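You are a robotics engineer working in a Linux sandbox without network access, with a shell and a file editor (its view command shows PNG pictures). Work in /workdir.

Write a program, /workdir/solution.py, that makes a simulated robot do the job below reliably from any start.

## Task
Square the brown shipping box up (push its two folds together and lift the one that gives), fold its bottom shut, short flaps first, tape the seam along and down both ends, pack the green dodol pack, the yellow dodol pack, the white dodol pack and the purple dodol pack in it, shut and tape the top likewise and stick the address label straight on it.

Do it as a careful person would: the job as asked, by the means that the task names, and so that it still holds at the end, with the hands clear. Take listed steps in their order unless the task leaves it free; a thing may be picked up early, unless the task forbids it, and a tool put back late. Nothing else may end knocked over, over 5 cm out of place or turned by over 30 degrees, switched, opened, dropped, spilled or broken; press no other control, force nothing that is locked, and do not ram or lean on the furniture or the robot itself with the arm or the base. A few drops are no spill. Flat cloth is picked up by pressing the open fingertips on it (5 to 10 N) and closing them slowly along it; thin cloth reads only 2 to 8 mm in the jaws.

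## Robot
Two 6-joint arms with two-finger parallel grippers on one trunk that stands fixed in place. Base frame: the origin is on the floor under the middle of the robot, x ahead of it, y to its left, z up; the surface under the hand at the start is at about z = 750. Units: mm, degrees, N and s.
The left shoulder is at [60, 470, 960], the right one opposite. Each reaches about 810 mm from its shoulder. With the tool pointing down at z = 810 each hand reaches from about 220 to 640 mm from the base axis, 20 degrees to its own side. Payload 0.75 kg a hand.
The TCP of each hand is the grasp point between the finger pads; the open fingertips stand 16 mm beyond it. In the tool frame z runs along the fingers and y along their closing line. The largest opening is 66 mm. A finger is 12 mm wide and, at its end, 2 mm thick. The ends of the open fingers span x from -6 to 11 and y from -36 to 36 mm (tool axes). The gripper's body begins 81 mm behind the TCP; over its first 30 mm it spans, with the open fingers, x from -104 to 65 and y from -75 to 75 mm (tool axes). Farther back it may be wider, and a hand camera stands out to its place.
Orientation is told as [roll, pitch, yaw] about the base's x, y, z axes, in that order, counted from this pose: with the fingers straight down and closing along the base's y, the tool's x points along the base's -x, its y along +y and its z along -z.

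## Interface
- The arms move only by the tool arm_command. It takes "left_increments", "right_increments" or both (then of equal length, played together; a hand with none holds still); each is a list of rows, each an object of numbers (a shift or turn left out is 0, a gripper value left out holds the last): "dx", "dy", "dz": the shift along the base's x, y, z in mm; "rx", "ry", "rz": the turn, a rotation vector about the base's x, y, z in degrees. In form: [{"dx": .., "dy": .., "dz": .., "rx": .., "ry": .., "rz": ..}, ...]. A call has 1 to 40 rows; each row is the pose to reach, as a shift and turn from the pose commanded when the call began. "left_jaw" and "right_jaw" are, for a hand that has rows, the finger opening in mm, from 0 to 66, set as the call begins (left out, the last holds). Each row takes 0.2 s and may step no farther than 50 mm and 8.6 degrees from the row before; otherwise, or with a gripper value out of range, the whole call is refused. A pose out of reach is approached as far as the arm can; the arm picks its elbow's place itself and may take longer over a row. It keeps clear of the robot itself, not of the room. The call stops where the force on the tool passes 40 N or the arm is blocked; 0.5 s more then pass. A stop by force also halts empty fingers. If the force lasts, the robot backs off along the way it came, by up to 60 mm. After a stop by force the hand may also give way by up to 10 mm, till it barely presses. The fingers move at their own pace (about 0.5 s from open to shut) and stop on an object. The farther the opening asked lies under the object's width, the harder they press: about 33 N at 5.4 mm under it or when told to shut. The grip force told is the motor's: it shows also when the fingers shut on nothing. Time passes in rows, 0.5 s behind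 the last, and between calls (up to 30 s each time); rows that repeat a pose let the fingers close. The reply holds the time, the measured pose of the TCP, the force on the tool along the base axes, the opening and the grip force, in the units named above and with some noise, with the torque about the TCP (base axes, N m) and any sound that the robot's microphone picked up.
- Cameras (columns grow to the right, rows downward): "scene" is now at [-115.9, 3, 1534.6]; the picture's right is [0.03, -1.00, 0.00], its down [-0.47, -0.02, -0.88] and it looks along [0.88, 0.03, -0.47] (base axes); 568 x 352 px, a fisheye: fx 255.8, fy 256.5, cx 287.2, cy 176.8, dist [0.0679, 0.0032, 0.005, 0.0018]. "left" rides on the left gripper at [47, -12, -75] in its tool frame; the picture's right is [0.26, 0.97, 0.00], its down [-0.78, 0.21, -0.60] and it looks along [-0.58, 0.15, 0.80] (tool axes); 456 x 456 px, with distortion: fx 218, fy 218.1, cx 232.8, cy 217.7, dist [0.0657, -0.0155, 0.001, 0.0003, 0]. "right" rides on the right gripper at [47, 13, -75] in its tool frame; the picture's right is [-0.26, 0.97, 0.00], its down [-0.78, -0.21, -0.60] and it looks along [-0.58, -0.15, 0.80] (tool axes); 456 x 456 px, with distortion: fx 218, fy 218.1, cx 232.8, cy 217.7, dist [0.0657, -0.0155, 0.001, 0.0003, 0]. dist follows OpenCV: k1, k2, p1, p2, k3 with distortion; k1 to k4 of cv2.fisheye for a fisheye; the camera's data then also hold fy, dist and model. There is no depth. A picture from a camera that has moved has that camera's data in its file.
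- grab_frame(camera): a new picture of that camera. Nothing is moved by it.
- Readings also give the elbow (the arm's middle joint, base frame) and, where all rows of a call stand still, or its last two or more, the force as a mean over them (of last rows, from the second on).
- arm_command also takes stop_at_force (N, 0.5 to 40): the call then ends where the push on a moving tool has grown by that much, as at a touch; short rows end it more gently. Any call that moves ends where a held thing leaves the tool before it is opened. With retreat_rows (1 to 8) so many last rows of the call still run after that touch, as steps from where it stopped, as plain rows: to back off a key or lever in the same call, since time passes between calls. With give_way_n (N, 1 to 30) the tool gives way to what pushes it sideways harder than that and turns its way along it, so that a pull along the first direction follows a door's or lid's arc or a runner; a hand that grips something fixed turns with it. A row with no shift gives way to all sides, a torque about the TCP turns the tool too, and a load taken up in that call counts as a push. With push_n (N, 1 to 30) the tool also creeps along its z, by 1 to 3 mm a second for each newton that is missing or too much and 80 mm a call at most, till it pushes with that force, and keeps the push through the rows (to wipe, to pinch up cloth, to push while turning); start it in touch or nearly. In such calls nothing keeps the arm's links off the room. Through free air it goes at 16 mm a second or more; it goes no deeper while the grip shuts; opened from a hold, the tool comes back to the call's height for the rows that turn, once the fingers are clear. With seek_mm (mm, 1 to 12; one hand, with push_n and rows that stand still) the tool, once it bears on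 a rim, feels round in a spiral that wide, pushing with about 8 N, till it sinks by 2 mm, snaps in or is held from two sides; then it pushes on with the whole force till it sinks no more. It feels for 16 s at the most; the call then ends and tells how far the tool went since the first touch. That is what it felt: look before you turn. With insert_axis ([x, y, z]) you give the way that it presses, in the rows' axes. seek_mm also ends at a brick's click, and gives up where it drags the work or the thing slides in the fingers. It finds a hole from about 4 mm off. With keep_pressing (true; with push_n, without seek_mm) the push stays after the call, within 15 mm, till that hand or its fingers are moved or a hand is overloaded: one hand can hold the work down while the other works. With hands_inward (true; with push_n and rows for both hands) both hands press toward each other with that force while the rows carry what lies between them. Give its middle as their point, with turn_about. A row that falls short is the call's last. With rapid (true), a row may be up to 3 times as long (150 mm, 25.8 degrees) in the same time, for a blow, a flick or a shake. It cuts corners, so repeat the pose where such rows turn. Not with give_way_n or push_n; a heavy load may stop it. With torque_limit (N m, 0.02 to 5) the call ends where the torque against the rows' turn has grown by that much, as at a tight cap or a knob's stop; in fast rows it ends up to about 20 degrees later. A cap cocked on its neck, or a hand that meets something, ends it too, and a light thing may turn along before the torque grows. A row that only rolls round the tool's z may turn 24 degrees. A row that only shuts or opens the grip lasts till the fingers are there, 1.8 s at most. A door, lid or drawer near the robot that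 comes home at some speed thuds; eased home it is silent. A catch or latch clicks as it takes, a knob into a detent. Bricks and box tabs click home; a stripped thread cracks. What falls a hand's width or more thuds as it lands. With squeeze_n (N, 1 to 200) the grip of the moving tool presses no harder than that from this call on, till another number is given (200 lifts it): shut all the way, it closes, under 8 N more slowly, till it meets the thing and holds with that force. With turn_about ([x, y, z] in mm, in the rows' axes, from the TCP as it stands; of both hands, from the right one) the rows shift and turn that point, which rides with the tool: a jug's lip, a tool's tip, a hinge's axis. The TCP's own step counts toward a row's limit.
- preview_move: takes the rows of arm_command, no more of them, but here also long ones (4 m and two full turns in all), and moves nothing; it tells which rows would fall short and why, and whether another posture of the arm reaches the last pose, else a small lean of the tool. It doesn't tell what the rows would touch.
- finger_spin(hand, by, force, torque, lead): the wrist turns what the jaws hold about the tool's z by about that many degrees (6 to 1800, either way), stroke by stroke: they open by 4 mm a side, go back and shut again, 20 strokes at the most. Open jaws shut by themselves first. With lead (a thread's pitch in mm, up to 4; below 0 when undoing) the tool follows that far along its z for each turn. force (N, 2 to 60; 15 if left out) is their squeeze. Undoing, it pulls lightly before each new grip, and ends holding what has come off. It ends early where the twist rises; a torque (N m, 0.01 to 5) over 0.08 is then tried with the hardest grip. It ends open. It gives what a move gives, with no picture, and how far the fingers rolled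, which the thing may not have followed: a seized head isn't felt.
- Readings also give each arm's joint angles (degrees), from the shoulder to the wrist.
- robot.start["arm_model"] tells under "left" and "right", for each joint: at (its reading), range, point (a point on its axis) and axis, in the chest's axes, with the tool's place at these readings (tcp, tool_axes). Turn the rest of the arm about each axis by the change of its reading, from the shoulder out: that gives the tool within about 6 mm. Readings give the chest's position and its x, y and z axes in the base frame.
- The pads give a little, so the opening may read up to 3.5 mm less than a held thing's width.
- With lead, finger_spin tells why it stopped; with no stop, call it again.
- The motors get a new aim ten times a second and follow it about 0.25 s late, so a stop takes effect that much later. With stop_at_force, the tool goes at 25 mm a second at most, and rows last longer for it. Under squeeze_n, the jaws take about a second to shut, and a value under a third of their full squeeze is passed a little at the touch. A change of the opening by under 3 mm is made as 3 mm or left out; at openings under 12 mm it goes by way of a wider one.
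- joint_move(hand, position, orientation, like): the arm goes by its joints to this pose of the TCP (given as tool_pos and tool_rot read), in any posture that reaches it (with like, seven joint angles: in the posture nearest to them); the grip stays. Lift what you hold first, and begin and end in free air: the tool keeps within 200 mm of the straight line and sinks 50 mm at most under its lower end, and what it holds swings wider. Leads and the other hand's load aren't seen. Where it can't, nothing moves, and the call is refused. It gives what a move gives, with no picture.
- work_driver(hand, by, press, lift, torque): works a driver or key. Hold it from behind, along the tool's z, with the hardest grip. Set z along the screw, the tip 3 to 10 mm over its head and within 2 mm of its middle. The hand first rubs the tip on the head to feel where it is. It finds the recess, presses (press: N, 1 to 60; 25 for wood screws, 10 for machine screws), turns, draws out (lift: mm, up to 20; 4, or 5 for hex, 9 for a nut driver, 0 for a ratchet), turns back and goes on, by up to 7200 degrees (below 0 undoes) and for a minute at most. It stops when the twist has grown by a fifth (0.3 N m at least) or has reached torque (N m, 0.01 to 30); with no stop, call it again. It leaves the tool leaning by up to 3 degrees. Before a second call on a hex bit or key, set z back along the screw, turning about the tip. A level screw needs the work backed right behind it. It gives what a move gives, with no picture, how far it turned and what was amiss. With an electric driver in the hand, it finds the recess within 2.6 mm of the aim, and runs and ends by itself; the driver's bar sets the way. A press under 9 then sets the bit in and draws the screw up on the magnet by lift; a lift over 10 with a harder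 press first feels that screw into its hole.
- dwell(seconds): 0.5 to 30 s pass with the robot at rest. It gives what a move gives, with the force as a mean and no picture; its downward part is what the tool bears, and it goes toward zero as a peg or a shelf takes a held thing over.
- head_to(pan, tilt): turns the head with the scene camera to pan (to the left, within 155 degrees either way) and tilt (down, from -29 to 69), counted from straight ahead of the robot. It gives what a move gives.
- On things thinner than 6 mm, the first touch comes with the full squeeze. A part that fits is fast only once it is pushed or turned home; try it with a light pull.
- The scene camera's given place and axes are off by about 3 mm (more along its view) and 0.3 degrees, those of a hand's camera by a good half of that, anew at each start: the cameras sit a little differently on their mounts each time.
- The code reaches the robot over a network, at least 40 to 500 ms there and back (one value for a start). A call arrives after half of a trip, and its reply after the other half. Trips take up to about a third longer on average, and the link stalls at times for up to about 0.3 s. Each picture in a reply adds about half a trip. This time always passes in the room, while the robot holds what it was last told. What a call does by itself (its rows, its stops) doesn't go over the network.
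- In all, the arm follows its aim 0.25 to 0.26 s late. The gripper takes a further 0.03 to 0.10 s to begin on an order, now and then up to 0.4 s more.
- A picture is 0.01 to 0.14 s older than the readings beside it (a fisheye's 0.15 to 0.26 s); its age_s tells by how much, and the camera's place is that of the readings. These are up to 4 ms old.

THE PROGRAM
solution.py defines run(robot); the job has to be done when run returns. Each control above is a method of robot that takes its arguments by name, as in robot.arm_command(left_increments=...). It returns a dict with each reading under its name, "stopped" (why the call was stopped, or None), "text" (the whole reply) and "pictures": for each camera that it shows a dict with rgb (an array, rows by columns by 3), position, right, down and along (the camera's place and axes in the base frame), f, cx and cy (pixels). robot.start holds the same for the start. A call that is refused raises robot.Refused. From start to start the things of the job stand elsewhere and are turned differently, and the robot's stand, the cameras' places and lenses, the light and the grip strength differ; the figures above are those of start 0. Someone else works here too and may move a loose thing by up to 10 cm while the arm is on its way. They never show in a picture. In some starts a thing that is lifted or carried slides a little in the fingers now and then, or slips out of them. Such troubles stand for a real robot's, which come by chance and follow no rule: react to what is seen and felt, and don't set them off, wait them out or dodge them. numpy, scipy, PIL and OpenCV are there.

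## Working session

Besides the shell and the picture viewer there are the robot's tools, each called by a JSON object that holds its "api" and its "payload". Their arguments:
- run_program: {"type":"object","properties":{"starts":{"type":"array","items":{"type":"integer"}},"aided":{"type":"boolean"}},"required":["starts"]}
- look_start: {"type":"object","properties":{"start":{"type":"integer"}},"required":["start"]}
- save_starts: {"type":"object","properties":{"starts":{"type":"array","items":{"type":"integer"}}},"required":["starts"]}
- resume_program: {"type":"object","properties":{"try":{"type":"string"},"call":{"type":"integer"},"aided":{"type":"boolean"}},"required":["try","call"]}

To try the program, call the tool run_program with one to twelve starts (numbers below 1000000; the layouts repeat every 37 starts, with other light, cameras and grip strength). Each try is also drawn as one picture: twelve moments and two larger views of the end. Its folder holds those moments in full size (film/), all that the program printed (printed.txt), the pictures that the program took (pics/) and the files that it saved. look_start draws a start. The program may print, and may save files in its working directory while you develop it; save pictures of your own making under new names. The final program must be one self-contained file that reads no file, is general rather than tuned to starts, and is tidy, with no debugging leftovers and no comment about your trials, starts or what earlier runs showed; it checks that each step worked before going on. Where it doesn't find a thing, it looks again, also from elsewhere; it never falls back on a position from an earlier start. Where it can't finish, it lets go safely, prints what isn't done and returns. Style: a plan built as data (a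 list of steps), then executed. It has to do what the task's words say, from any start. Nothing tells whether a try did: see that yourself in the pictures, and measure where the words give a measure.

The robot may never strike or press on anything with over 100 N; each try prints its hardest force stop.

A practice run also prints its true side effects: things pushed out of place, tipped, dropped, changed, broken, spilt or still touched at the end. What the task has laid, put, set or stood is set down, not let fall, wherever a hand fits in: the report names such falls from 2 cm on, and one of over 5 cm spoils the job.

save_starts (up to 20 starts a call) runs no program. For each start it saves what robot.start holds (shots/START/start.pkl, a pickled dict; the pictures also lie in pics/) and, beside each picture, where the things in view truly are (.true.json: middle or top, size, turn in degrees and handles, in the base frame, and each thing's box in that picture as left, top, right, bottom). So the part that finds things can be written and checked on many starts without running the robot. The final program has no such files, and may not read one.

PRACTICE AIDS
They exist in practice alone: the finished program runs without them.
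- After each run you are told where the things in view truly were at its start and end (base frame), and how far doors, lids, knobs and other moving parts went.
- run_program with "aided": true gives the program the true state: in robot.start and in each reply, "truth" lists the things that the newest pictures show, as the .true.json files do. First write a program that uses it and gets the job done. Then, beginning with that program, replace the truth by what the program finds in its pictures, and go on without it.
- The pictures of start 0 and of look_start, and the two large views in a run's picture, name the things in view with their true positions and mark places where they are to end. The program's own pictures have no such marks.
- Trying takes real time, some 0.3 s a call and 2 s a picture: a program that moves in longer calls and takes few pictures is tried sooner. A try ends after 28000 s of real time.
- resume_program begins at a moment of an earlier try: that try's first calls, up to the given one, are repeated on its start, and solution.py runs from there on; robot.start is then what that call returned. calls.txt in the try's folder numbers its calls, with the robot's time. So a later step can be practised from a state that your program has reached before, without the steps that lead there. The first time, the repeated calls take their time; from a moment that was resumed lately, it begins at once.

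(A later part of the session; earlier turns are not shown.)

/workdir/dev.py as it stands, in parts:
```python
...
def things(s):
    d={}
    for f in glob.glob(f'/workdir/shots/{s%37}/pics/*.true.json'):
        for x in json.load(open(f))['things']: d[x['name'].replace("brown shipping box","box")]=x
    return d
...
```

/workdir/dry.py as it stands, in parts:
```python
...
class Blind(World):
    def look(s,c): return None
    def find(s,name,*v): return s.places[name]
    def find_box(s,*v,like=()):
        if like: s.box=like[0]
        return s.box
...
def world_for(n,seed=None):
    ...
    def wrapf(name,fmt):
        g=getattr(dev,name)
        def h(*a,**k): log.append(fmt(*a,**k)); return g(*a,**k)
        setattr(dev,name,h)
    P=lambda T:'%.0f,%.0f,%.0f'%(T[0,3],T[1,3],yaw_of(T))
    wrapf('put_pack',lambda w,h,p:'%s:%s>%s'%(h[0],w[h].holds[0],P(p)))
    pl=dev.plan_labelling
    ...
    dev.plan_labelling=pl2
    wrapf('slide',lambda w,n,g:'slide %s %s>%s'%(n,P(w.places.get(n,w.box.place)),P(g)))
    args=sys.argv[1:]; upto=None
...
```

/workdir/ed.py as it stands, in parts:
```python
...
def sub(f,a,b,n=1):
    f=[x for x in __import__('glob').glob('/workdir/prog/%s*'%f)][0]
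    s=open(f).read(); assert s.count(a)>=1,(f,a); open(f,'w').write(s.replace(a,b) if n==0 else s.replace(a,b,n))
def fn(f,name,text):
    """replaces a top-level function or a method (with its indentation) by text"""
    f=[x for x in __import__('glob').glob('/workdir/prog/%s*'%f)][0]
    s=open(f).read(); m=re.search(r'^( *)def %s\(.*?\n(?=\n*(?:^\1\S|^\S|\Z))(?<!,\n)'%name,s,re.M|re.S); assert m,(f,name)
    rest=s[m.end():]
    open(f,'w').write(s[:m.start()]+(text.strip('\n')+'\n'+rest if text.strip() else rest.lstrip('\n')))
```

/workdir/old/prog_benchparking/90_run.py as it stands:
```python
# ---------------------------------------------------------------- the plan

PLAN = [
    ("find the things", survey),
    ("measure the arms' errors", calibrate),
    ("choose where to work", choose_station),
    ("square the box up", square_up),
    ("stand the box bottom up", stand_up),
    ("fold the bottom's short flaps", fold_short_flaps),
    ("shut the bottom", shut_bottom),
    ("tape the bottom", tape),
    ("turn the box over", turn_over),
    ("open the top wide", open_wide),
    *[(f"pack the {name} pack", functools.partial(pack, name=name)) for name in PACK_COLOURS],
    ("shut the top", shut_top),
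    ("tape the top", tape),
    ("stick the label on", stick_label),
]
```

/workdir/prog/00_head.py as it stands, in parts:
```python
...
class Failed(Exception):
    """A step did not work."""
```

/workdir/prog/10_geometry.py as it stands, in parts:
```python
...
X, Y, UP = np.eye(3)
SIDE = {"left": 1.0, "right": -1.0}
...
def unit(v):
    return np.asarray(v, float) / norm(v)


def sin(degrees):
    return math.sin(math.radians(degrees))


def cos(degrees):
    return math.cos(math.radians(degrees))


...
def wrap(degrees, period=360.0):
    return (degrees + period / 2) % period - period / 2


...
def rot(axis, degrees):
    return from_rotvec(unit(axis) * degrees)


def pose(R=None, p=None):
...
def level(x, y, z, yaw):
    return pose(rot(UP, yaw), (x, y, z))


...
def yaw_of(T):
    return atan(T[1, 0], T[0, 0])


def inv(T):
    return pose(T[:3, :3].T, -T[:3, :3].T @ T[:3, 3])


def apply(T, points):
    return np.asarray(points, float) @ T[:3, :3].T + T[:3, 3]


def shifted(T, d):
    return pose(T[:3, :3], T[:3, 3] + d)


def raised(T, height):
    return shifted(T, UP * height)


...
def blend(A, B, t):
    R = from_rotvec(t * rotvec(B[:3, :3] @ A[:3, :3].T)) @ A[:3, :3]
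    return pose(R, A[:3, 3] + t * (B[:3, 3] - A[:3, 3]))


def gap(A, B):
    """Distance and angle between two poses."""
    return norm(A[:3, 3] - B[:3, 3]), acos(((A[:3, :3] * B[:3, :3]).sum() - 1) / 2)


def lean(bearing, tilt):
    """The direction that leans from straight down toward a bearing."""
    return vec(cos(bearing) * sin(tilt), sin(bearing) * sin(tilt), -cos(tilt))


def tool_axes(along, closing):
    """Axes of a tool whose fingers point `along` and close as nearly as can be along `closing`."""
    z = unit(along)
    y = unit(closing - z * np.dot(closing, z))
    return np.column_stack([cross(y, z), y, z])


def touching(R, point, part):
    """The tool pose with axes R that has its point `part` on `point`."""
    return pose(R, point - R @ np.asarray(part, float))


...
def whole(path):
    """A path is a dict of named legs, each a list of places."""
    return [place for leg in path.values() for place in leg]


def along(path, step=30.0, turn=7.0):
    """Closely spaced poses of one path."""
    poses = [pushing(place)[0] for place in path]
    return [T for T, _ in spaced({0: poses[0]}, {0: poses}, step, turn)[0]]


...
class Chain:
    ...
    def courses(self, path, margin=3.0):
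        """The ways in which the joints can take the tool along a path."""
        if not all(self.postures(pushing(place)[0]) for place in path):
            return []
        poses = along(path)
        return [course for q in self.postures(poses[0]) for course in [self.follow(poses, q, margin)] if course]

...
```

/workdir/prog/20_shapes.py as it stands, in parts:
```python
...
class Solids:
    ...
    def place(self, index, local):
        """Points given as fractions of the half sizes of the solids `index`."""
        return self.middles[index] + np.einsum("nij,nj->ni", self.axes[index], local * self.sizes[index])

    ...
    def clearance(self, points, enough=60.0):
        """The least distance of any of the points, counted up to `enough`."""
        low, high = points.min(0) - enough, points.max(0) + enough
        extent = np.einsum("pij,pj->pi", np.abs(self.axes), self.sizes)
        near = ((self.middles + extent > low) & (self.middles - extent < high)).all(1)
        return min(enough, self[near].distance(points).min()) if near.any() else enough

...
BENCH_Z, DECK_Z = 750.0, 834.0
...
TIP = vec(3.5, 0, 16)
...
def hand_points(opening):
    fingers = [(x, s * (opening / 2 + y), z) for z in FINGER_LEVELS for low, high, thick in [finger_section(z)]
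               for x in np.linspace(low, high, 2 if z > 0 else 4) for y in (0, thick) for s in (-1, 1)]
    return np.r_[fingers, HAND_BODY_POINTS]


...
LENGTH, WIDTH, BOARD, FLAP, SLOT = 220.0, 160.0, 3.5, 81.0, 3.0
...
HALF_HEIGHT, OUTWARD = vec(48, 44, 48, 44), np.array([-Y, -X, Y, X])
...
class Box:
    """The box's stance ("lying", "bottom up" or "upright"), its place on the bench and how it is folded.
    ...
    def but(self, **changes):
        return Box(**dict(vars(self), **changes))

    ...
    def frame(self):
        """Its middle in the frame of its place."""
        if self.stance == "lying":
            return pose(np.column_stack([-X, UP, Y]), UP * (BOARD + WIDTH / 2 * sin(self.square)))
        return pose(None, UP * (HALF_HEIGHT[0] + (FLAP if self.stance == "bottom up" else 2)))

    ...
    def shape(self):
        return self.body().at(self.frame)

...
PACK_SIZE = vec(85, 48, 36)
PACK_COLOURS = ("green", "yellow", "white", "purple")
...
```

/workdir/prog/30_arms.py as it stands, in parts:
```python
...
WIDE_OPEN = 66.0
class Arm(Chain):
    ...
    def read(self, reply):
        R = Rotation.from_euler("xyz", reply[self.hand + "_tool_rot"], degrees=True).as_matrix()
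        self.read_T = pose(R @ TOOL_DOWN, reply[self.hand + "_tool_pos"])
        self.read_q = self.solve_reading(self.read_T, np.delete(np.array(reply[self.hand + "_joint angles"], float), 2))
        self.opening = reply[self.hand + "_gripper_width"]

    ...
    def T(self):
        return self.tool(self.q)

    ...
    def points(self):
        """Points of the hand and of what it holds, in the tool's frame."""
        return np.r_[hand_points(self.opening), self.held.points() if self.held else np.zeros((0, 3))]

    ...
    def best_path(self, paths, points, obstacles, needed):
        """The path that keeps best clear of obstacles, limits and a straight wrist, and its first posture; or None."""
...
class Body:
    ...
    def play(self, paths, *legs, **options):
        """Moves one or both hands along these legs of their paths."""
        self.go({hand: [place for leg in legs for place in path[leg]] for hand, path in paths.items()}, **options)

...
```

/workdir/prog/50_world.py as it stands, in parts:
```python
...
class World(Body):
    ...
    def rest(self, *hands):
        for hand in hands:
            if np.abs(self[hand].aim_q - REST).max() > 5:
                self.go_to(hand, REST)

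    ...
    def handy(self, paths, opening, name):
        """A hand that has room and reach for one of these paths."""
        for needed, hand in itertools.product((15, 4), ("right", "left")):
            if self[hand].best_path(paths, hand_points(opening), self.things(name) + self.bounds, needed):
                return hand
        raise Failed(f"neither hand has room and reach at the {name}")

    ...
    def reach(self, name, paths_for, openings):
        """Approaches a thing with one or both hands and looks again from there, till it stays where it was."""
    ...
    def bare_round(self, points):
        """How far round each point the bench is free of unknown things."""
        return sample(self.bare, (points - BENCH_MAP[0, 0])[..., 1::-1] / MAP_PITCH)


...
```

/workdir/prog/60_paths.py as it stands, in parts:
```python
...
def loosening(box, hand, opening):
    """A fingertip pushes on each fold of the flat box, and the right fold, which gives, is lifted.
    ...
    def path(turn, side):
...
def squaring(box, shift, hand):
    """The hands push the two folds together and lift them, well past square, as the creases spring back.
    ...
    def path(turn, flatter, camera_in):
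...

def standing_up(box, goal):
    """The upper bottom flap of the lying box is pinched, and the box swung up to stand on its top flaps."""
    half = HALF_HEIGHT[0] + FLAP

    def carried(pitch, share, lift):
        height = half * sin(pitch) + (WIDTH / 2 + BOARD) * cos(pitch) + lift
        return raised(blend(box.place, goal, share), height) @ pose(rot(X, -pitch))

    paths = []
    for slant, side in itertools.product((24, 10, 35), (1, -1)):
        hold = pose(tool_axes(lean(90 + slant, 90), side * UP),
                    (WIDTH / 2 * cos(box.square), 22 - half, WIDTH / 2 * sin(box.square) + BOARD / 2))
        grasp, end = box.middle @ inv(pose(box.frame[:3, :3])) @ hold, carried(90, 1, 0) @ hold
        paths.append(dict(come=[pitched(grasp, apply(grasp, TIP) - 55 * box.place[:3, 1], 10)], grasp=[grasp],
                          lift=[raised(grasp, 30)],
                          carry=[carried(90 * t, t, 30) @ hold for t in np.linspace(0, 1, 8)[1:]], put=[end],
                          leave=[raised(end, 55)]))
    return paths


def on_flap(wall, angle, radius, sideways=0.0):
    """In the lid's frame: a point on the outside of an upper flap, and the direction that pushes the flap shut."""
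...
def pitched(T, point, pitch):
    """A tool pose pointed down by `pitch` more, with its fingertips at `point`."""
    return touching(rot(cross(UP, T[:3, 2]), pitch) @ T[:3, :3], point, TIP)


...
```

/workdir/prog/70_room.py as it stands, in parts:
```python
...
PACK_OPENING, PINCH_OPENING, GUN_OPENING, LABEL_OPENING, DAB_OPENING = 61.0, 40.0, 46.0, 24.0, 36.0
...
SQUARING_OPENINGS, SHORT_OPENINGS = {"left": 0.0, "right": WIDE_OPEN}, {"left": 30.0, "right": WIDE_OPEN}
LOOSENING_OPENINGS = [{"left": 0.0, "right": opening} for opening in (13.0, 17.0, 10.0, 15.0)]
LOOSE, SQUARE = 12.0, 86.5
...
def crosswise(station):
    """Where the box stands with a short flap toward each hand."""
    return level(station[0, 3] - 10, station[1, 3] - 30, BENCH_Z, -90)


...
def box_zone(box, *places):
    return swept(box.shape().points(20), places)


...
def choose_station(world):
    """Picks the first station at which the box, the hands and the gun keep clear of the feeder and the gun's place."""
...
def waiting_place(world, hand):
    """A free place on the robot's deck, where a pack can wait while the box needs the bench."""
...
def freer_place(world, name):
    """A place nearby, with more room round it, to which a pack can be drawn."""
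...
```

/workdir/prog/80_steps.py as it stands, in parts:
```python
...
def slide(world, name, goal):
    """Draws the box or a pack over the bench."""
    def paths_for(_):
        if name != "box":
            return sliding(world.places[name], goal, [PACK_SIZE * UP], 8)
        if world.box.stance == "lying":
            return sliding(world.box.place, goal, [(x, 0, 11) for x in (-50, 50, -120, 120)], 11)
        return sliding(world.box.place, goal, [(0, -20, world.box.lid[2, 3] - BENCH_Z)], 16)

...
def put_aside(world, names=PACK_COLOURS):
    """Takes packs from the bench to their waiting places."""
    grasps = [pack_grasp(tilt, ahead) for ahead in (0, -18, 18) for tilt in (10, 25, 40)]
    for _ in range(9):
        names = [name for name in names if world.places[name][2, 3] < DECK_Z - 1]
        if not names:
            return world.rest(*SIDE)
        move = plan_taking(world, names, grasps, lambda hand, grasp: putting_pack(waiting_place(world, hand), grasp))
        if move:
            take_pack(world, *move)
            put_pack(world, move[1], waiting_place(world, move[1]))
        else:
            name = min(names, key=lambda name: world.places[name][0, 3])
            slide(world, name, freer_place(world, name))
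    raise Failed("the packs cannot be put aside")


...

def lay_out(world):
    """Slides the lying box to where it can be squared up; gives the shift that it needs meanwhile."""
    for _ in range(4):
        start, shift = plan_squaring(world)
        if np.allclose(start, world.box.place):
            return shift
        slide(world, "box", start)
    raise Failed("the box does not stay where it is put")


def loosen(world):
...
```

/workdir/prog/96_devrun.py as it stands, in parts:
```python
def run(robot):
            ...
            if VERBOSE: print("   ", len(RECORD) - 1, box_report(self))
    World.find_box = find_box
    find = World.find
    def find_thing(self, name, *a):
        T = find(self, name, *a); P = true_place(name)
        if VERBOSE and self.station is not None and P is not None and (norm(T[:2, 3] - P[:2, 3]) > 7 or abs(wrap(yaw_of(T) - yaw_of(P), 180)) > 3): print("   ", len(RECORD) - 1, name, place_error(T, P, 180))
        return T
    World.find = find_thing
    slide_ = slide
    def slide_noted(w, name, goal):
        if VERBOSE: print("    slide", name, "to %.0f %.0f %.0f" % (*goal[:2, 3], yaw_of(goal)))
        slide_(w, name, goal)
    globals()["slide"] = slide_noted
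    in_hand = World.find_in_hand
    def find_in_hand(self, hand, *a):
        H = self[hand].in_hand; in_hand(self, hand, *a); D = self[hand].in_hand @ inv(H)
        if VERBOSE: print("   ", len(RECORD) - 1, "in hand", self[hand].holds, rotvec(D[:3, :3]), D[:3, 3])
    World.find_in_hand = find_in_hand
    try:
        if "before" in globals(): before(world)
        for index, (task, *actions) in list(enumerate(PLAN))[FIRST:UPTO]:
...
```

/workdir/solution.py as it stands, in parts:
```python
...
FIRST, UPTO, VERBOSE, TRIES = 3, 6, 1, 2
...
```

```bash
cd /workdir; cat dev.py; cat exp/m1.py; cat ed.py; cat v/dry.txt | cut -c1-200 | head -60
```

```text
import pickle, json, os, sys, glob, time
for _f in sorted(glob.glob('/workdir/prog/[0-8]*.py')): exec(compile(open(_f).read(), _f, 'exec'))
np.set_printoptions(precision=1, suppress=True, linewidth=200)
def things(s):
    d={}
    for f in glob.glob(f'/workdir/shots/{s%37}/pics/*.true.json'):
        for x in json.load(open(f))['things']: d[x['name'].replace("brown shipping box","box")]=x
    return d
def load_png(f):
    j=json.load(open(f[:-4]+'.json')); j['rgb']=cv2.imread(f)[:,:,::-1].copy(); return View(j)
FLAT=np.column_stack([X,UP,-Y])
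def flat_from_truth(t):
    """level pose of the middle of the flat box; x points from fold A to fold C"""
    yaw=t['box inside']['yaw']; R=rot(UP,yaw); P=[]
    S=box_solids(2,OPEN,OPEN)
    for w,n in enumerate(('front','right','back','left')):
        for i,k in ((w,'box %s wall'%n if w else 'box'),(4+w,'box %s bottom flap'%n),(8+w,'box %s top flap'%n)):
            if k in t: m=S.middles[i]; P.append(np.array(t[k]['centre'])-R@vec(-m[0],m[2],0))
    return level(*np.mean(P,0)[:2],750,yaw)
GUNS={0:(547,-539,17),2:(459,-599,10),6:(530,-559,-2),9:(546,-585,18),19:(512,-501,-8),28:(488,-488,12),32:(459,-448,10),36:(519,-615,11),26:(459,-498,10)}
def layout(s):
    t=things(s); out={'flat':flat_from_truth(t)}
    for c in PACK_COLOURS:
        x=t.get(c+' dodol pack')
        if x: out[c]=level(*x['centre'][:2],750,x['yaw'])
    x=t.get('address label')
    if x: out['feeder']=level(*x['centre'][:2],825,x['yaw']+90)@inv(LABEL_ON_FEEDER)
    if s%37 in GUNS: g=GUNS[s%37]; out['gun']=level(g[0],g[1],750,g[2])
    return out
def rest_view(s): return load_png(sorted(glob.glob(f'/workdir/runs/058_start{s}/pics/*scene.png'))[-1])
RESTS=(0,2,6,9,14,16,19,20,23,28,32,36)
def ids(v,S):
    h,w=v.rgb.shape[:2]; px=np.stack(np.meshgrid(np.arange(w),np.arange(h)),-1).reshape(-1,2)
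    c=v.project(S.points(60)); keep=((px>c.min(0)-3)&(px<c.max(0)+3)).all(1)
    out=np.full(len(px),-1)
    if keep.any():
        d=S.hits(v.T[:3,3],v.rays(px[keep])); out[keep]=np.where(np.isfinite(d.min(1)),d.argmin(1),-1)
    return out.reshape(h,w)
def draw(v,S,others=NOTHING,s=3,im=None,col=(0,255,0)):
    if im is None: im=cv2.resize(np.clip(v.rgb/v.gains,0,255).astype(np.uint8)[:,:,::-1],None,fx=s,fy=s,interpolation=cv2.INTER_CUBIC)
    for p in outline(v,S,others)[2]: cv2.circle(im,tuple(np.round((p+0.5)*s-0.5).astype(int).tolist()),1 if s>2 else 0,col,-1)
    return im
FLATBOX=box_solids(2,OPEN,OPEN).at(pose(np.column_stack([-X,UP,Y]),(0,0,0)))
FLATBOX=FLATBOX.at(pose(None,(0,0,6.3)))
def tile(ims,cols,f='/workdir/v/a.png'):
    H=max(i.shape[0] for i in ims);W=max(i.shape[1] for i in ims)
    ims=[cv2.copyMakeBorder(i,0,H-i.shape[0],0,W-i.shape[1],0) for i in ims]
    while len(ims)%cols: ims.append(np.zeros_like(ims[0]))
    cv2.imwrite(f,np.vstack([np.hstack(ims[i:i+cols]) for i in range(0,len(ims),cols)]))
def pack_solids(c): return SHAPES.get(c,SHAPES['white'])
exec(compile(open('/workdir/prog/95_debug.py').read(),'95_debug.py','exec'))
def records(run):
    out=[]
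    with open(f'/workdir/runs/{run}/record.pkl','rb') as f:
        while True:
            try: out.append(pickle.load(f))
            except EOFError: break
    return out
def decoded(r): return dict(r,pictures={c:dict(p,rgb=cv2.imdecode(p['rgb'],1)) for c,p in r.get('pictures',{}).items()})
class Replay:
    class Refused(Exception): pass
    def __init__(s,run,at=0): s.log=records(run); s.i=at+1; s.start=decoded(s.log[at][2])
    def __getattr__(s,name):
        def call(**a):
            n,_,r=s.log[s.i]; s.i+=1
            assert n==name,(s.i,n,name)
            if 'refused' in r: raise s.Refused(r['refused'])
            return decoded(r)
        return call
OFFLINE=True
def seen(run,state=None):
    """a world and all the views of a record, each with the truth known by then"""
    log=records(run); R=Replay(run); TRUTH.clear(); w=World(Recorder(R)); views=[]
    if state is not None: load_state(w,f'/workdir/runs/{run}/state%02d.pkl'%state)
    for i,(n,a,r) in enumerate(log[1:],1):
        R.i=i
        if 'refused' in r: continue
        if n=='grab_frame': v=w.look(a['camera']); v.call=i; v.truth=dict(TRUTH); v.opening={h:w[h].opening for h in SIDE}; v.tools={h:w[h].T for h in SIDE}; views.append(v)
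        else: w.call(n)
    return w,views
def why(hand,paths,k=None):
    c=Chain(hand)
    for p in (paths if isinstance(paths,list) else [paths])[:k]:
        print(len(c.courses(whole(p))),*['%s%s'%(n,[x.round().astype(int).tolist() for x in c.postures(pushing(leg[-1])[0])[:1]]) for n,leg in p.items()])
def hands_gap(TL,TR,ol=66,orr=66): return min(hand_solids(ol).at(TL).distance(apply(TR,hand_points(orr))).min(),hand_solids(orr).at(TR).distance(apply(TL,hand_points(ol))).min())
def top(w,*clouds,s=0.6):
    im=np.full((int(620*s),int(1300*s),3),255,np.uint8); P=lambda p:(int((520-p[1])*s),int((800-p[0])*s))
    for p in BENCH_MAP[::2,::2].reshape(-1,3)[w.bare[::2,::2].ravel()>0]: im[P(p)[1],P(p)[0]]=(255,200,150)
    for c,col in zip(clouds,((0,0,255),(0,160,0))):
        for p in c[c[:,2]<800]: cv2.circle(im,P(p),0,col,-1)
    for n,T in w.places.items():
        cv2.polylines(im,[cv2.convexHull(np.array([P(p) for p in w.shapes[n].at(T).points()]))],True,(0,0,0),1); cv2.putText(im,n[0],P(T[:3,3]),0,0.4,(0,0,0))
    cv2.polylines(im,[cv2.convexHull(np.array([P(p) for p in w.box.solids().points()]))],True,(0,100,180),2)
    cv2.rectangle(im,(0,0),im.shape[1::-1],(0,0,0)); return im
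def trace(run,a,b=None,hands='lr'):
    log=records(run)
    for i in range(a,min(b or 9999,len(log))):
        n,g,r=log[i]
        if n=='grab_frame': print(i,'pic',g['camera']); continue
        if 'refused' in r: print(i,n,'REFUSED',r['refused'][:200]); continue
        s=' | '.join('%s %s F%s j%.1f'%(h[0],np.round(r[h+'_tool_pos']).astype(int),np.round(r[h+'_wrist_force']).astype(int),r[h+'_gripper_width']) for h in SIDE if h[0] in hands)
        extra=[l for l in r['text'].split('\n') if 'heard' in l or 'reach' in l or 'stopped' in l]
        print(i,n[:5],'t%.0f'%r['time_s'],s,*extra)
def pics(run,*calls,cols=3,s=1.0,f='/workdir/v/a.png'):
    log=records(run); ims=[]
    for i in calls:
        n,g,r=log[i]; c=g['camera']; im=cv2.imdecode(r['pictures'][c]['rgb'],1)[:,:,::-1]
        if c!='scene': im=im[::-1,::-1]
        im=cv2.resize(np.ascontiguousarray(im),None,fx=s,fy=s,interpolation=cv2.INTER_CUBIC); cv2.putText(im,'%d %s'%(i,c),(4,16),0,0.55,(0,0,255),2); ims.append(im)
    tile(ims,cols,f)
def world_at(run,state,call,log=None):
    log=log or records(run); w=World(Recorder(Replay(run))); load_state(w,f'/workdir/runs/{run}/state%02d.pkl'%state)
    r=[x[2] for x in log[:call+1] if 'left_tool_pos' in x[2]][-1]
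    for a in w.arms.values(): a.read(r)
    return w
import sys; sys.path.insert(0,'/workdir')
from dev import *
from dry import world_for
w=world_for(20); st=STATIONS[0]; goal=crosswise(st)
ys=range(40,-301,-40)
for yaw in map(int,sys.argv[1:]):
    print('yaw',yaw,' '.join('%5d'%y for y in ys))
    for x in range(500,359,-30):
        row=[]
        for y in ys:
            b=Box('lying',level(x,y,750,yaw),2.0); s=''
            for h,o in LOOSENING_OPENINGS[0].items():
                s+='.' if w[h].best_path(loosening(b,h,o),hand_points(o),STAND,10) else h[0]
            b=b.but(square=20)
            for h,o in SQUARING_OPENINGS.items():
                s+='.' if w[h].best_path(squaring(b,0,h),hand_points(o),STAND,10) else h[0].upper()
            s+='.' if w['right'].best_path(standing_up(b.but(square=90),goal),hand_points(40),w.bounds,10) else 'S'
            row.append(s)
        print('%7d'%x,*row)
import re
def sub(f,a,b,n=1):
    f=[x for x in __import__('glob').glob('/workdir/prog/%s*'%f)][0]
    s=open(f).read(); assert s.count(a)>=1,(f,a); open(f,'w').write(s.replace(a,b) if n==0 else s.replace(a,b,n))
def fn(f,name,text):
    """replaces a top-level function or a method (with its indentation) by text"""
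    f=[x for x in __import__('glob').glob('/workdir/prog/%s*'%f)][0]
    s=open(f).read(); m=re.search(r'^( *)def %s\(.*?\n(?=\n*(?:^\1\S|^\S|\Z))(?<!,\n)'%name,s,re.M|re.S); assert m,(f,name)
    rest=s[m.end():]
    open(f,'w').write(s[:m.start()]+(text.strip('\n')+'\n'+rest if text.strip() else rest.lstrip('\n')))
0 st 385,-40 l:g>60,80,-90 l:y>-40,80,-90 l:w>60,210,-90 l:p>-40,210,-90 slide box 422,-262,-73>422,-182,-73 sq 414,-158,-73 t640 cpu5
1 st 385,-40 l:g>60,80,-90 l:y>-40,80,-90 l:w>60,210,-90 l:p>-40,210,-90 slide box 435,-176,-102>435,-116,-102 sq 435,-116,-102 t635 cpu4
2 st 370,-45 l:g>60,80,-90 l:y>-40,80,-90 l:w>60,210,-90 l:p>-40,210,-90 FAILED square the box up: the hands cannot get at the folds of the box t125 cpu9
3 st 385,-40 l:g>60,80,-90 l:y>-40,80,-90 l:w>60,210,-90 l:p>-40,210,-90 slide box 490,-177,-90>450,-117,-90 sq 450,-117,-90 t651 cpu6
4 st 385,-40 l:g>60,80,-90 l:y>-40,80,-90 l:w>60,210,-90 l:p>-40,210,-90 slide box 490,-177,-90>450,-177,-90 sq 450,-177,-90 t636 cpu5
5 st 385,-40 l:g>60,80,-90 l:y>-40,80,-90 l:w>60,210,-90 l:p>-40,210,-90 FAILED square the box up: the hands cannot get at the folds of the box t120 cpu6
6 st 385,-40 l:g>60,80,-90 l:y>-40,80,-90 l:w>60,210,-90 l:p>-40,210,-90 FAILED square the box up: the hands cannot get at the folds of the box t124 cpu1
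7 st 385,-40 l:g>60,80,-90 l:y>-40,80,-90 l:w>60,210,-90 l:p>-40,210,-90 slide box 430,-160,-77>470,-40,-77 sq 470,-40,-77 t649 cpu5
8 st 385,-40 l:g>60,80,-90 l:y>-40,80,-90 l:w>60,210,-90 l:p>-40,210,-90 slide box 504,-154,-67>444,-74,-67 sq 425,-28,-67 t669 cpu6
9 st 385,-40 l:g>60,80,-90 l:y>-40,80,-90 l:w>60,210,-90 l:p>-40,210,-90 FAILED square the box up: the hands cannot get at the folds of the box t129 cpu4
10 st 385,-40 l:g>60,80,-90 l:y>-40,80,-90 l:w>60,210,-90 r:p>60,-80,90 slide box 498,-247,-107>438,-107,-107 sq 438,-107,-107 t653 cpu5
11 st 385,-40 l:g>60,80,-90 l:y>-40,80,-90 l:w>60,210,-90 l:p>-40,210,-90 slide box 490,-277,-90>450,-237,-90 sq 450,-212,-90 t646 cpu4
12 st 385,-40 l:g>60,80,-90 l:y>-40,80,-90 l:w>60,210,-90 l:p>-40,210,-90 FAILED square the box up: the hands cannot get at the folds of the box t126 cpu7
13 st 385,-40 l:g>60,80,-90 l:y>-40,80,-90 l:w>60,210,-90 l:p>-40,210,-90 sq 478,-184,-58 t603 cpu3
14 st 385,-40 l:g>60,80,-90 l:y>-40,80,-90 l:w>60,210,-90 l:p>-40,210,-90 FAILED square the box up: the hands cannot get at the folds of the box t135 cpu2
15 st 385,-40 l:g>60,80,-90 l:y>-40,80,-90 l:w>60,210,-90 l:p>-40,210,-90 slide box 496,-171,-82>456,-111,-82 sq 456,-111,-82 t638 cpu5
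16 st 385,-40 l:g>60,80,-90 l:y>-40,80,-90 l:w>60,210,-90 l:p>-40,210,-90 slide box 483,-157,-95>443,-117,-95 sq 443,-117,-95 t638 cpu5
17 st 385,-40 l:y>60,80,-90 l:g>-40,80,-90 l:w>60,210,-90 l:p>-40,210,-90 FAILED square the box up: the hands cannot get at the folds of the box t120 cpu6
18 st 385,-40 l:w>60,80,-90 l:p>-40,80,-90 l:g>60,210,-90 l:y>-40,210,-90 FAILED square the box up: the hands cannot get at the folds of the box t122 cpu1
19 st 385,-40 l:y>60,80,-90 l:w>-40,80,-90 l:p>60,210,-90 slide green 579,98,-106>529,121,-106 l:g>-40,210,-90 slide box 473,-186,-72>473,-126,-72 sq 457,-78,-72 t672 cpu6
20 st 385,-40 l:g>60,80,-90 l:y>-40,80,-90 l:w>60,210,-90 l:p>-40,210,-90 FAILED square the box up: the hands cannot get at the folds of the box t116 cpu12
21 st 385,-40 l:g>60,80,-90 l:y>-40,80,-90 l:w>60,210,-90 l:p>-40,210,-90 slide box 448,-51,-81>428,-11,-81 sq 428,-11,-81 t641 cpu5
22 st 385,-40 l:y>60,80,-90 l:g>-40,80,-90 l:w>60,210,-90 l:p>-40,210,-90 FAILED square the box up: the hands cannot get at the folds of the box t116 cpu10
23 st 370,-45 l:g>60,80,-90 l:y>-40,80,-90 l:w>60,210,-90 l:p>-40,210,-90 FAILED square the box up: the hands cannot get at the folds of the box t140 cpu1
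24 st 385,-40 l:g>60,80,-90 l:y>-40,80,-90 l:w>60,210,-90 r:p>60,-80,90 FAILED square the box up: the hands cannot get at the folds of the box t129 cpu1
25 st 385,-40 l:g>60,80,-90 l:y>-40,80,-90 l:w>60,210,-90 l:p>-40,210,-90 slide box 398,-258,-81>438,-158,-81 sq 438,-158,-81 t664 cpu5
26 st 385,-40 l:g>60,80,-90 l:y>-40,80,-90 l:p>60,210,-90 l:w>-40,210,-90 FAILED square the box up: the hands cannot get at the folds of the box t124 cpu9
27 st 385,-40 l:g>60,80,-90 l:y>-40,80,-90 l:w>60,210,-90 l:p>-40,210,-90 FAILED square the box up: the hands cannot get at the folds of the box t120 cpu2
28 st 385,-40 l:g>60,80,-90 l:y>-40,80,-90 l:w>60,210,-90 l:p>-40,210,-90 slide box 517,-208,-91>457,-108,-91 sq 457,-108,-91 t648 cpu5
29 st 385,-40 l:g>60,80,-90 l:y>-40,80,-90 l:w>60,210,-90 l:p>-40,210,-90 sq 490,-77,-90 t621 cpu3
30 st 385,-40 l:g>60,80,-90 l:y>-40,80,-90 l:w>60,210,-90 l:p>-40,210,-90 slide box 450,-219,-65>450,-99,-65 sq 408,-8,-65 t653 cpu6
31 st 385,-40 l:g>60,80,-90 l:y>-40,80,-90 l:w>60,210,-90 l:p>-40,210,-90 FAILED square the box up: the hands cannot get at the folds of the box t120 cpu1
32 st 385,-40 l:g>60,80,-90 l:y>-40,80,-90 l:w>60,210,-90 l:p>-40,210,-90 FAILED square the box up: the hands cannot get at the folds of the box t114 cpu6
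33 st 385,-40 l:g>60,80,-90 l:y>-40,80,-90 l:w>60,210,-90 l:p>-40,210,-90 FAILED square the box up: the hands cannot get at the folds of the box t117 cpu2
34 st 385,-40 l:g>60,80,-90 l:y>-40,80,-90 l:w>60,210,-90 l:p>-40,210,-90 slide box 447,-222,-76>467,-82,-76 sq 467,-82,-76 t650 cpu7
35 st 385,-40 l:g>60,80,-90 l:y>-40,80,-90 l:w>60,210,-90 l:p>-40,210,-90 slide box 453,-133,-81>453,-53,-81 sq 453,-53,-81 t645 cpu6
36 st 355,-65 l:g>60,80,-90 l:y>-40,80,-90 l:w>60,210,-90 l:p>-40,210,-90 FAILED square the box up: the hands cannot get at the folds of the box t130 cpu1
```

```bash
cd /workdir; cat > exp/m2.py <<'EOF'
import sys; sys.path.insert(0,'/workdir')
import warnings; warnings.simplefilter("ignore")
from dev import *
from dry import world_for
def reasons(w,start,spare,fixed,goal):
    outline=start.shape().points(30); points=apply(start.place,outline)
    if start.place[0,3]<w.near_edge+130: return 'e'
    if fixed.clearance(points)<20: return 'f'
    if w.bare_round(points[points[:,0]>w.near_edge+10]).min()<=0: return 'b'
    def possible(hand,paths_for,opening):
        farther=start.but(place=shifted(start.place,spare*unit(start.place[:3,3]-w[hand].shoulder)*(1,1,0)))
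        if not any(w[hand].courses(whole(p),5) for p in paths_for(farther)): return 1
        if not w[hand].best_path(paths_for(start),hand_points(opening),fixed,8+spare): return 2
        return 0
    for h,o in LOOSENING_OPENINGS[0].items():
        r=possible(h,lambda b:loosening(b,h,o),o)
        if r: return {'left':'lk','right':'rq'}[h][r-1]
    best='?'
    for shift in range(0,126,25):
        squared=Box("lying",start.place@pose(None,-shift*X)); c='.'
        for h,o in SQUARING_OPENINGS.items():
            r=possible(h,lambda b:squaring(b,shift,h),o)
            if r: c={'left':'LK','right':'RQ'}[h][r-1]; break
        if c=='.' and not fixed.clearance(box_zone(squared,squared.place,goal))>12+spare: c='Z'
        if c=='.' and not w['right'].best_path(standing_up(squared,goal),hand_points(PINCH_OPENING),w.bounds,10+spare): c='S'
        if c=='.': return c
        if '?LKRQZS'.index(c)>'?LKRQZS'.index(best): best=c
    return best
for n in map(int,sys.argv[2:]):
    w=world_for(n); choose_station(w)
    for c in PACK_COLOURS: w.places[c]=waiting_place(w,'left')
    fixed=w.things('box'); goal=crosswise(w.station); P=lambda T:'%.0f,%.0f,%.0f'%(T[0,3],T[1,3],yaw_of(T))
    print(n,'box',P(w.box.place),'feeder',P(w.places['feeder']),'gun',P(w.places['gun']),'edge',w.near_edge)
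    for x in range(490,369,-20):
        print('  %d '%x+''.join(reasons(w,w.box.but(place=level(x,y,750,yaw_of(w.box.place))),int(sys.argv[1]),fixed,goal) for y in range(60,-301,-20)))
EOF
(python3 exp/m2.py 12 2 5 6 9 > v/m2a.txt &  python3 exp/m2.py 12 14 20 23 36 > v/m2b.txt; wait); cat v/m2a.txt v/m2b.txt
```

```text
2 box 440,-277,-90 feeder 600,57,0 gun 459,-599,10 edge 230
  490 ffffffffffffffkllll
  470 ffffffffffffffkklll
  450 ffffffffffffffkqqll
  430 ffffffffffffffqqqql
  410 ffffffffffffffKqqqq
  390 bbbbbSZZZSSSSSSSqqq
  370 bbbbbSSSSSSSSSSSSqq
5 box 440,-177,-90 feeder 600,157,0 gun 443,-476,7 edge 230
  490 fffffffffkkkkffffff
  470 fffffffffkkkkffffff
  450 fffffffffkqqqffffff
  430 fffffffffqqqqffffff
  410 fffffffffqqqqqfffff
  390 ZZZZSSSSSqqqqqfffff
  370 ZZSSSSSSSSSqqqfffff
6 box 456,-292,-121 feeder 677,108,-15 gun 530,-559,-2 edge 280
  490 ffffffffflllllllllf
  470 fffffffflllllllllll
  450 fffffffflllllllllll
  430 fffffffklllllllllll
  410 ffffffkkkllllllllll
  390 eeeeeeeeeeeeeeeeeee
  370 eeeeeeeeeeeeeeeeeee
9 box 444,-295,-93 feeder 636,74,-14 gun 546,-585,18 edge 280
  490 fffffffffffffkklllf
  470 fffffffffffffkKLllf
  450 ffffffffffffKKKKLlf
  430 ffffffffffffKKKSSll
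  410 bbbSSZZZffffSSSSSLl
  390 eeeeeeeeeeeeeeeeeee
  370 eeeeeeeeeeeeeeeeeee
14 box 495,-243,-112 feeder 693,103,14 gun 527,-558,1 edge 280
  490 ffffffffffllllllfff
  470 fffffffffllllllllff
  450 fffffffffkklllllllf
  430 ffffffKKKKKLlllllll
  410 bbbbSS..KKKKLllllll
  390 eeeeeeeeeeeeeeeeeee
  370 eeeeeeeeeeeeeeeeeee
20 box 438,-89,-85 feeder 613,196,3 gun 461,-416,-11 edge 230
  490 ffffffffkqqffffffff
  470 ffffffffqqqffffffff
  450 ffffffffqqqffffffff
  430 fffffffqqqqffffffff
  410 ZZZSSSqqqqqffffffff
  390 SSSSSSSqqqqqfffffff
  370 SSSSSSqqqqqqfffffff
23 box 472,-350,-113 feeder 662,-55,26 gun 487,-640,22 edge 280
  490 ffffffffffffffffffl
  470 ffffffffffffffffffl
  450 bbfffffffffffffffll
  430 bbbbfffffffffffffll
  410 bbbbbbfffffffffllll
  390 eeeeeeeeeeeeeeeeeee
  370 eeeeeeeeeeeeeeeeeee
36 box 482,-318,-105 feeder 606,-15,6 gun 519,-615,11 edge 230
  490 ffffffffffffffffffl
  470 fffffffffffffffffll
  450 fffffffffffffffffll
  430 fffffffffffffffffll
  410 fffffffffffffffflll
  390 bffffffffffffffflll
  370 bbbbbfffffffffffLll
```

```bash
cd /workdir; python3 - <<'EOF'
from ed import *
fn('60','sliding','''
def sliding(place, goal, spots, force, leans=((0, 0), (20, -90), (20, 90), (30, -40), (30, 40))):
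    """Two fingertips press on a thing at one of these spots and draw it over the bench."""
    paths = []
    for spot, (tilt, bearing), side in itertools.product(spots, leans, (1, -1)):
        start = touching(tool_axes(lean(bearing, tilt), side * lean(bearing + 90, 90)), apply(place, spot), TIP)
        way = [blend(place, goal, t) @ inv(place) @ start for t in (0.1, 0.4, 0.7, 1)]
        push = 2 * unit(way[-1][:3, 3] - start[:3, 3] + 1e-6) - force * UP
        paths.append(dict(come=[raised(start, 45), raised(start, 6)], press=[(start, push * UP)],
                          draw=[(T, push) for T in way], leave=[way[-1], raised(way[-1], 45)]))
    return paths


def steering(place, goal, hand):
    """To turn the flat box, each hand presses on its own end of it."""
    s = SIDE[hand]
    return sliding(place, goal, [(-s * x, y, 11) for x, y in ((140, 0), (140, -70), (100, -30))], 9,
                   [(tilt, -s * bearing) for tilt, bearing in ((0, 90), (20, 90), (33, 60))])
''')
fn('60','standing_up','''
def standing_up(box, goal):
    """The upper bottom flap of the lying box is pinched, and the box swung up to stand on its top flaps."""
    half = HALF_HEIGHT[0] + FLAP
    hinge = pose(None, (WIDTH / 2 * cos(box.square), -HALF_HEIGHT[0], WIDTH / 2 * sin(box.square) + BOARD / 2))

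    def carried(pitch, share, lift):
        height = half * sin(pitch) + (WIDTH / 2 + BOARD) * cos(pitch) + lift
        return raised(blend(box.place, goal, share), height) @ pose(rot(X, -pitch)) @ hinge

    paths = []
    for bend, slant, side in itertools.product((0, 10), (24, 10, 35), (1, -1)):
        hold = pose(tool_axes(lean(90 + slant, 90), side * UP), (0, 22 - FLAP, 0))
        grasp = raised(box.place, box.frame[2, 3]) @ hinge @ pose(rot(X, -bend)) @ hold
        end = carried(90, 1, 0) @ hold
        paths.append(dict(come=[pitched(grasp, apply(grasp, TIP) - 55 * box.place[:3, 1], 10)], grasp=[grasp],
                          lift=[raised(grasp, 30)],
                          carry=[carried(90 * t, t, 30) @ hold for t in np.linspace(0, 1, 8)[1:]], put=[end],
                          leave=[raised(end, 55)]))
    return paths
''')
fn('70','plan_squaring','''
def fits_flat(world, places, margin):
    """Whether the lying box keeps on the bench and clear of all things at these places."""
    outline = world.box.shape().points(30)
    points = np.concatenate([apply(place, outline) for place in places])
    return (min(place[0, 3] for place in places) > world.near_edge + 95
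            and world.things("box").clearance(points) > margin
            and world.bare_round(points[points[:, 0] > world.near_edge + 10]).min() > 0)


def squaring_shift(world, box, spare):
    """How far the lying box has to go left while it is squared up; None where the hands lack room or reach."""
    fixed = world.things("box")

    def possible(hand, paths_for, opening, obstacles=fixed):
        farther = box.but(place=shifted(box.place, spare * unit((box.place[:3, 3] - world[hand].shoulder) * (1, 1, 0))))
        return (any(world[hand].courses(whole(path), 4) for path in paths_for(farther))
                and world[hand].best_path(paths_for(box), hand_points(opening), obstacles, 5 + spare))

    if box.square < LOOSE and not all(possible(hand, lambda b: loosening(b, hand, opening), opening)
                                      for hand, opening in LOOSENING_OPENINGS[0].items()):
        return None
    for shift in range(0, 126, 25):
        squared = Box("lying", box.place @ pose(None, -shift * X))
        if (fixed.clearance(box_zone(squared.but(square=50), box.place, squared.place)) > 5 + spare
                and all(possible(hand, lambda b: squaring(b, shift, hand), opening)
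                        for hand, opening in SQUARING_OPENINGS.items())
                and world["right"].best_path(standing_up(squared, crosswise(world.station)),
                                             hand_points(PINCH_OPENING), world.bounds, 10 + spare)):
            return shift
    return None


def sliders(world, place, goal):
    """The paths of the hand, or for a turn of both hands, that can slide the lying box from place to goal."""
    if abs(wrap(yaw_of(goal) - yaw_of(place))) > 1:
        choices = [{hand: functools.partial(steering, hand=hand) for hand in SIDE}]
    else:
        spots = [(x, 0, 11) for x in (-50, 50, -120, 120)]
        choices = [{hand: functools.partial(sliding, spots=spots, force=11)} for hand in ("right", "left")]
    obstacles = world.things("box") + world.bounds
    return next((choice for choice in choices if all(
        world[hand].best_path(paths(place, goal), hand_points(WIDE_OPEN), obstacles, 10)
        for hand, paths in choice.items())), None)


def next_place(world):
    """Where to slide the lying box next, on its way to a place at which it can be squared up."""
    here = world.box.place

    def effort(A, B):
        distance, turn = gap(A, B)
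        return distance + 2 * turn + 80 * (turn > 1)

    def passable(A, B):
        return fits_flat(world, along([A, B], 25, 5)[1:], min(6, world.things("box").clearance(box_zone(world.box, A)))) and sliders(world, A, B)

    spots = list(itertools.product(range(375, 481, 15), range(-300, 41, 20)))
    stops = [level(x, y, BENCH_Z, yaw_of(here)) for x, y in spots]
    goals = stops + [level(x, y, BENCH_Z, yaw) for x, y in spots for yaw in (-90, -78) if abs(yaw - yaw_of(here)) > 8]
    # A slide is never exact, so a place with room and reach to spare is better.
    for spare, goal in itertools.product((12, 6, 2), sorted(goals, key=lambda goal: effort(here, goal))):
        if (fits_flat(world, [goal], 4 + spare)
                and squaring_shift(world, world.box.but(place=goal), spare) is not None):
            if passable(here, goal):
                return goal
            for stop in sorted(stops, key=lambda stop: effort(here, stop) + effort(stop, goal)):
                if gap(here, stop)[0] > 15 and fits_flat(world, [stop], 10) and passable(stop, goal) and passable(here, stop):
                    return stop
    raise Failed("the hands cannot get at the folds of the box")
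''')
fn('80','slide','''
def draw(world, name, paths_for, opening):
    """Slides a thing under the fingertips of the hands in `paths_for`."""
    world.rest(*(hand for hand in SIDE if hand not in paths_for))
    paths = world.reach(name, lambda hand: paths_for[hand](world.box.place if name == "box" else world.places[name]),
                        dict.fromkeys(paths_for, opening))
    world.play(paths, "come")
    world.play(paths, "press", "draw", step=6, turn=2)
    world.play(paths, "leave", step=10)


def slide_pack(world, name, goal):
    paths_for = functools.partial(sliding, goal=goal, spots=[PACK_SIZE * UP], force=8)
    hand = world.handy(paths_for(world.places[name]), 15.0, name)
    draw(world, name, {hand: paths_for}, 15.0)
    world.places[name] = goal
    world.find(name, world.look(hand))


def slide_box(world, goal, paths_for):
    draw(world, "box", {hand: functools.partial(paths, goal=goal) for hand, paths in paths_for.items()}, WIDE_OPEN)
    world.box.place = goal
    world.rest(*SIDE)
    world.find_box()
''')
sub('80','slide(world, name, freer_place(world, name))','slide_pack(world, name, freer_place(world, name))')
fn('80','lay_out','''
def lay_out(world):
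    """Slides the lying box to where it can be squared up; gives the shift that it needs meanwhile."""
    for _ in range(7):
        if (shift := squaring_shift(world, world.box, 0)) is not None:
            return shift
        goal = next_place(world)
        slide_box(world, goal, sliders(world, world.box.place, goal))
    raise Failed("the box does not stay where it is put")
''')
sub('96','''    slide_ = slide
    def slide_noted(w, name, goal):
        if VERBOSE: print("    slide", name, "to %.0f %.0f %.0f" % (*goal[:2, 3], yaw_of(goal)))
        slide_(w, name, goal)
    globals()["slide"] = slide_noted''','''    slide_ = slide_box
    def slide_noted(w, goal, paths):
        if VERBOSE: print("    slide", list(paths), "to %.0f %.0f %.0f" % (*goal[:2, 3], yaw_of(goal)))
        slide_(w, goal, paths)
    globals()["slide_box"] = slide_noted''')
s=open('dry.py').read()
s=s.replace("""    wrapf('slide',lambda w,n,g:'slide %s %s>%s'%(n,P(w.places.get(n,w.box.place)),P(g)))""","""    wrapf('slide_pack',lambda w,n,g:'slide %s %s>%s'%(n,P(w.places[n]),P(g)))
    wrapf('slide_box',lambda w,g,p:'%s %s>%s'%(''.join(h[0] for h in p).upper(),P(w.box.place),P(g)))""")
s=s.replace("""    wrapf('put_pack',lambda w,h,p:'%s:%s>%s'%(h[0],w[h].holds[0],P(p)))""","""    wrapf('put_pack',lambda w,h,p:'%s:%s'%(h[0],w[h].holds[0]))""")
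open('dry.py','w').write(s)
EOF
cat > dryall.sh <<'EOF'
#!/bin/bash
cd /workdir; export OMP_NUM_THREADS=1 OPENBLAS_NUM_THREADS=1
python3 dry.py $1 $(seq 0 2 36) > v/d0.txt 2>&1 & python3 dry.py $1 $(seq 1 2 35) > v/d1.txt 2>&1; wait; sort -n v/d0.txt v/d1.txt > v/dry.txt
EOF
chmod +x dryall.sh; time ./dryall.sh -5; sed 's/l:[gywp] //g; s/st 385,-40 //' v/dry.txt | cut -c1-170
```

```text
                                                   ~^^^^^^^^
                                                   ~^^^^^^^^
                                         ^^^^^
                                         ^^^^^
          ~^^^
          ~^^^
    def h(*a,**k): log.append(fmt(*a,**k)); return g(*a,**k)
    def h(*a,**k): log.append(fmt(*a,**k)); return g(*a,**k)
    draw(world, "box", {hand: functools.partial(paths, goal=goal) for hand, paths in paths_for.items()}, WIDE_OPEN)
    draw(world, "box", {hand: functools.partial(paths, goal=goal) for hand, paths in paths_for.items()}, WIDE_OPEN)
    if im is None: im=cv2.resize(np.clip(v.rgb/v.gains,0,255).astype(np.uint8)[:,:,::-1],None,fx=s,fy=s,interpolation=cv2.INTER_CUBIC)
    if im is None: im=cv2.resize(np.clip(v.rgb/v.gains,0,255).astype(np.uint8)[:,:,::-1],None,fx=s,fy=s,interpolation=cv2.INTER_CUBIC)
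    lay_out(world)
    lay_out(world)
    slide_box(world, goal, sliders(world, world.box.place, goal))
    slide_box(world, goal, sliders(world, world.box.place, goal))
    try: [a(w) for a in acts if a is not dev.calibrate]
    try: [a(w) for a in acts if a is not dev.calibrate]
    ~~~~^^^^^^^^^^^^^^^^^^^^^^^^^^^^^^^^^^^^^^^^^^^^^^^^^^^^^^^^^^^^^^^^^^^^^^^^^^^^^^^^^^^^^^^^^^^^^^^^^^^^^^^^^^^
    ~~~~^^^^^^^^^^^^^^^^^^^^^^^^^^^^^^^^^^^^^^^^^^^^^^^^^^^^^^^^^^^^^^^^^^^^^^^^^^^^^^^^^^^^^^^^^^^^^^^^^^^^^^^^^^^
    ~~~~~~~^^^^^^^
    ~~~~~~~^^^^^^^
    ~~~~~~~~~^^^^^^^^^^^^^^^^^^^^^^^^^^^^^^^^^^^^^^^^^^^^^^^^^^^^
    ~~~~~~~~~^^^^^^^^^^^^^^^^^^^^^^^^^^^^^^^^^^^^^^^^^^^^^^^^^^^^
  File "/workdir/dev.py", line 40, in draw
  File "/workdir/dev.py", line 40, in draw
  File "/workdir/dry.py", line 58, in h
  File "/workdir/dry.py", line 58, in h
  File "/workdir/dry.py", line 72, in <module>
  File "/workdir/dry.py", line 72, in <module>
  File "/workdir/prog/80_steps.py", line 106, in lay_out
  File "/workdir/prog/80_steps.py", line 106, in lay_out
  File "/workdir/prog/80_steps.py", line 113, in loosen
  File "/workdir/prog/80_steps.py", line 113, in loosen
  File "/workdir/prog/80_steps.py", line 51, in slide_box
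  File "/workdir/prog/80_steps.py", line 51, in slide_box
AttributeError: 'Blind' object has no attribute 'rgb'
AttributeError: 'Blind' object has no attribute 'rgb'
Traceback (most recent call last):
Traceback (most recent call last):
real	0m3.052s
user	0m4.809s
sys	0m0.153s
```

```bash
cd /workdir; sed -i 's/^def draw(world/def slide(world/; s/^    draw(world, /    slide(world, /' prog/80_steps.py; time ./dryall.sh -5; sed 's/l:[gywp] //g; s/st 385,-40 //' v/dry.txt | cut -c1-170 | head -40
```

```text
Still running in the background as job /tmp/bash_jobs.1000/9f2b53527a31 (pid 10199).
```

```bash
cd /workdir; sort -n v/d0.txt v/d1.txt | sed 's/l:[gywp] //g; s/st 385,-40 //' | cut -c1-170 | head -40
```

```text
0 R 422,-262,-73>405,-220,-73 sq 390,-172,-73 t301 cpu4
1 R 435,-176,-102>480,-120,-102 R 480,-120,-102>435,-120,-102 sq 435,-120,-102 t319 cpu5
2 st 370,-45 R 440,-277,-90>405,-260,-90 sq 405,-235,-90 t303 cpu3
3 R 490,-177,-90>450,-120,-90 sq 450,-120,-90 t306 cpu4
4 R 490,-177,-90>480,-200,-90 sq 480,-200,-90 t314 cpu3
5 R 440,-177,-90>390,-140,-90 sq 390,-140,-90 t301 cpu4
6 R 456,-292,-121>465,-220,-121 LR 465,-220,-121>465,-220,-90 sq 465,-195,-90 t342 cpu6
7 R 430,-160,-77>405,-60,-77 sq 405,-60,-77 t323 cpu5
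8 R 504,-154,-67>450,-80,-67 sq 430,-34,-67 t330 cpu4
9 R 444,-295,-93>435,-260,-93 sq 438,-210,-93 t308 cpu3
10 r:p R 498,-247,-107>420,-200,-107 sq 427,-176,-107 t313 cpu3
11 R 490,-277,-90>450,-240,-90 sq 450,-215,-90 t306 cpu3
12 R 440,-206,-98>405,-180,-98 sq 405,-180,-98 t304 cpu3
13 sq 478,-184,-58 t272 cpu2
14 R 495,-243,-112>405,-180,-112 sq 405,-180,-112 t318 cpu3
15 R 496,-171,-82>435,-140,-82 sq 435,-140,-82 t310 cpu4
16 R 483,-157,-95>450,-120,-95 sq 450,-120,-95 t299 cpu4
17 R 440,-127,-90>405,-60,-90 sq 405,-60,-90 t315 cpu5
18 LR 490,-226,-114>465,-220,-90 sq 465,-195,-90 t320 cpu4
19 slide green 579,98,-106>529,121,-106 R 473,-186,-72>480,-120,-72 sq 465,-72,-72 t328 cpu5
20 R 438,-89,-85>420,-40,-85 sq 420,-40,-85 t299 cpu4
21 R 448,-51,-81>420,-20,-81 sq 420,-20,-81 t314 cpu4
22 R 383,-104,-87>390,-80,-87 sq 390,-80,-87 t299 cpu3
23 st 370,-45 R 472,-350,-113>420,-280,-113 LR 420,-280,-113>420,-280,-90 sq 420,-230,-90 t367 cpu4
24 r:p R 491,-244,-118>390,-160,-118 sq 390,-160,-118 t316 cpu3
25 R 398,-258,-81>390,-220,-81 sq 390,-220,-81 t310 cpu4
26 R 440,-177,-90>405,-160,-90 sq 405,-160,-90 t300 cpu4
27 R 502,-184,-97>420,-160,-97 sq 420,-160,-97 t300 cpu5
28 R 517,-208,-91>450,-140,-91 sq 450,-140,-91 t305 cpu3
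29 sq 490,-77,-90 t283 cpu2
30 R 450,-219,-65>465,-120,-65 sq 412,-7,-65 t306 cpu5
32 R 452,-87,-87>405,-80,-87 sq 405,-80,-87 t296 cpu4
34 R 447,-222,-76>390,-120,-76 sq 390,-120,-76 t303 cpu5
36 st 355,-65 R 482,-318,-105>405,-280,-105 LR 405,-280,-105>405,-280,-90 sq 405,-255,-90 t353 cpu5
```

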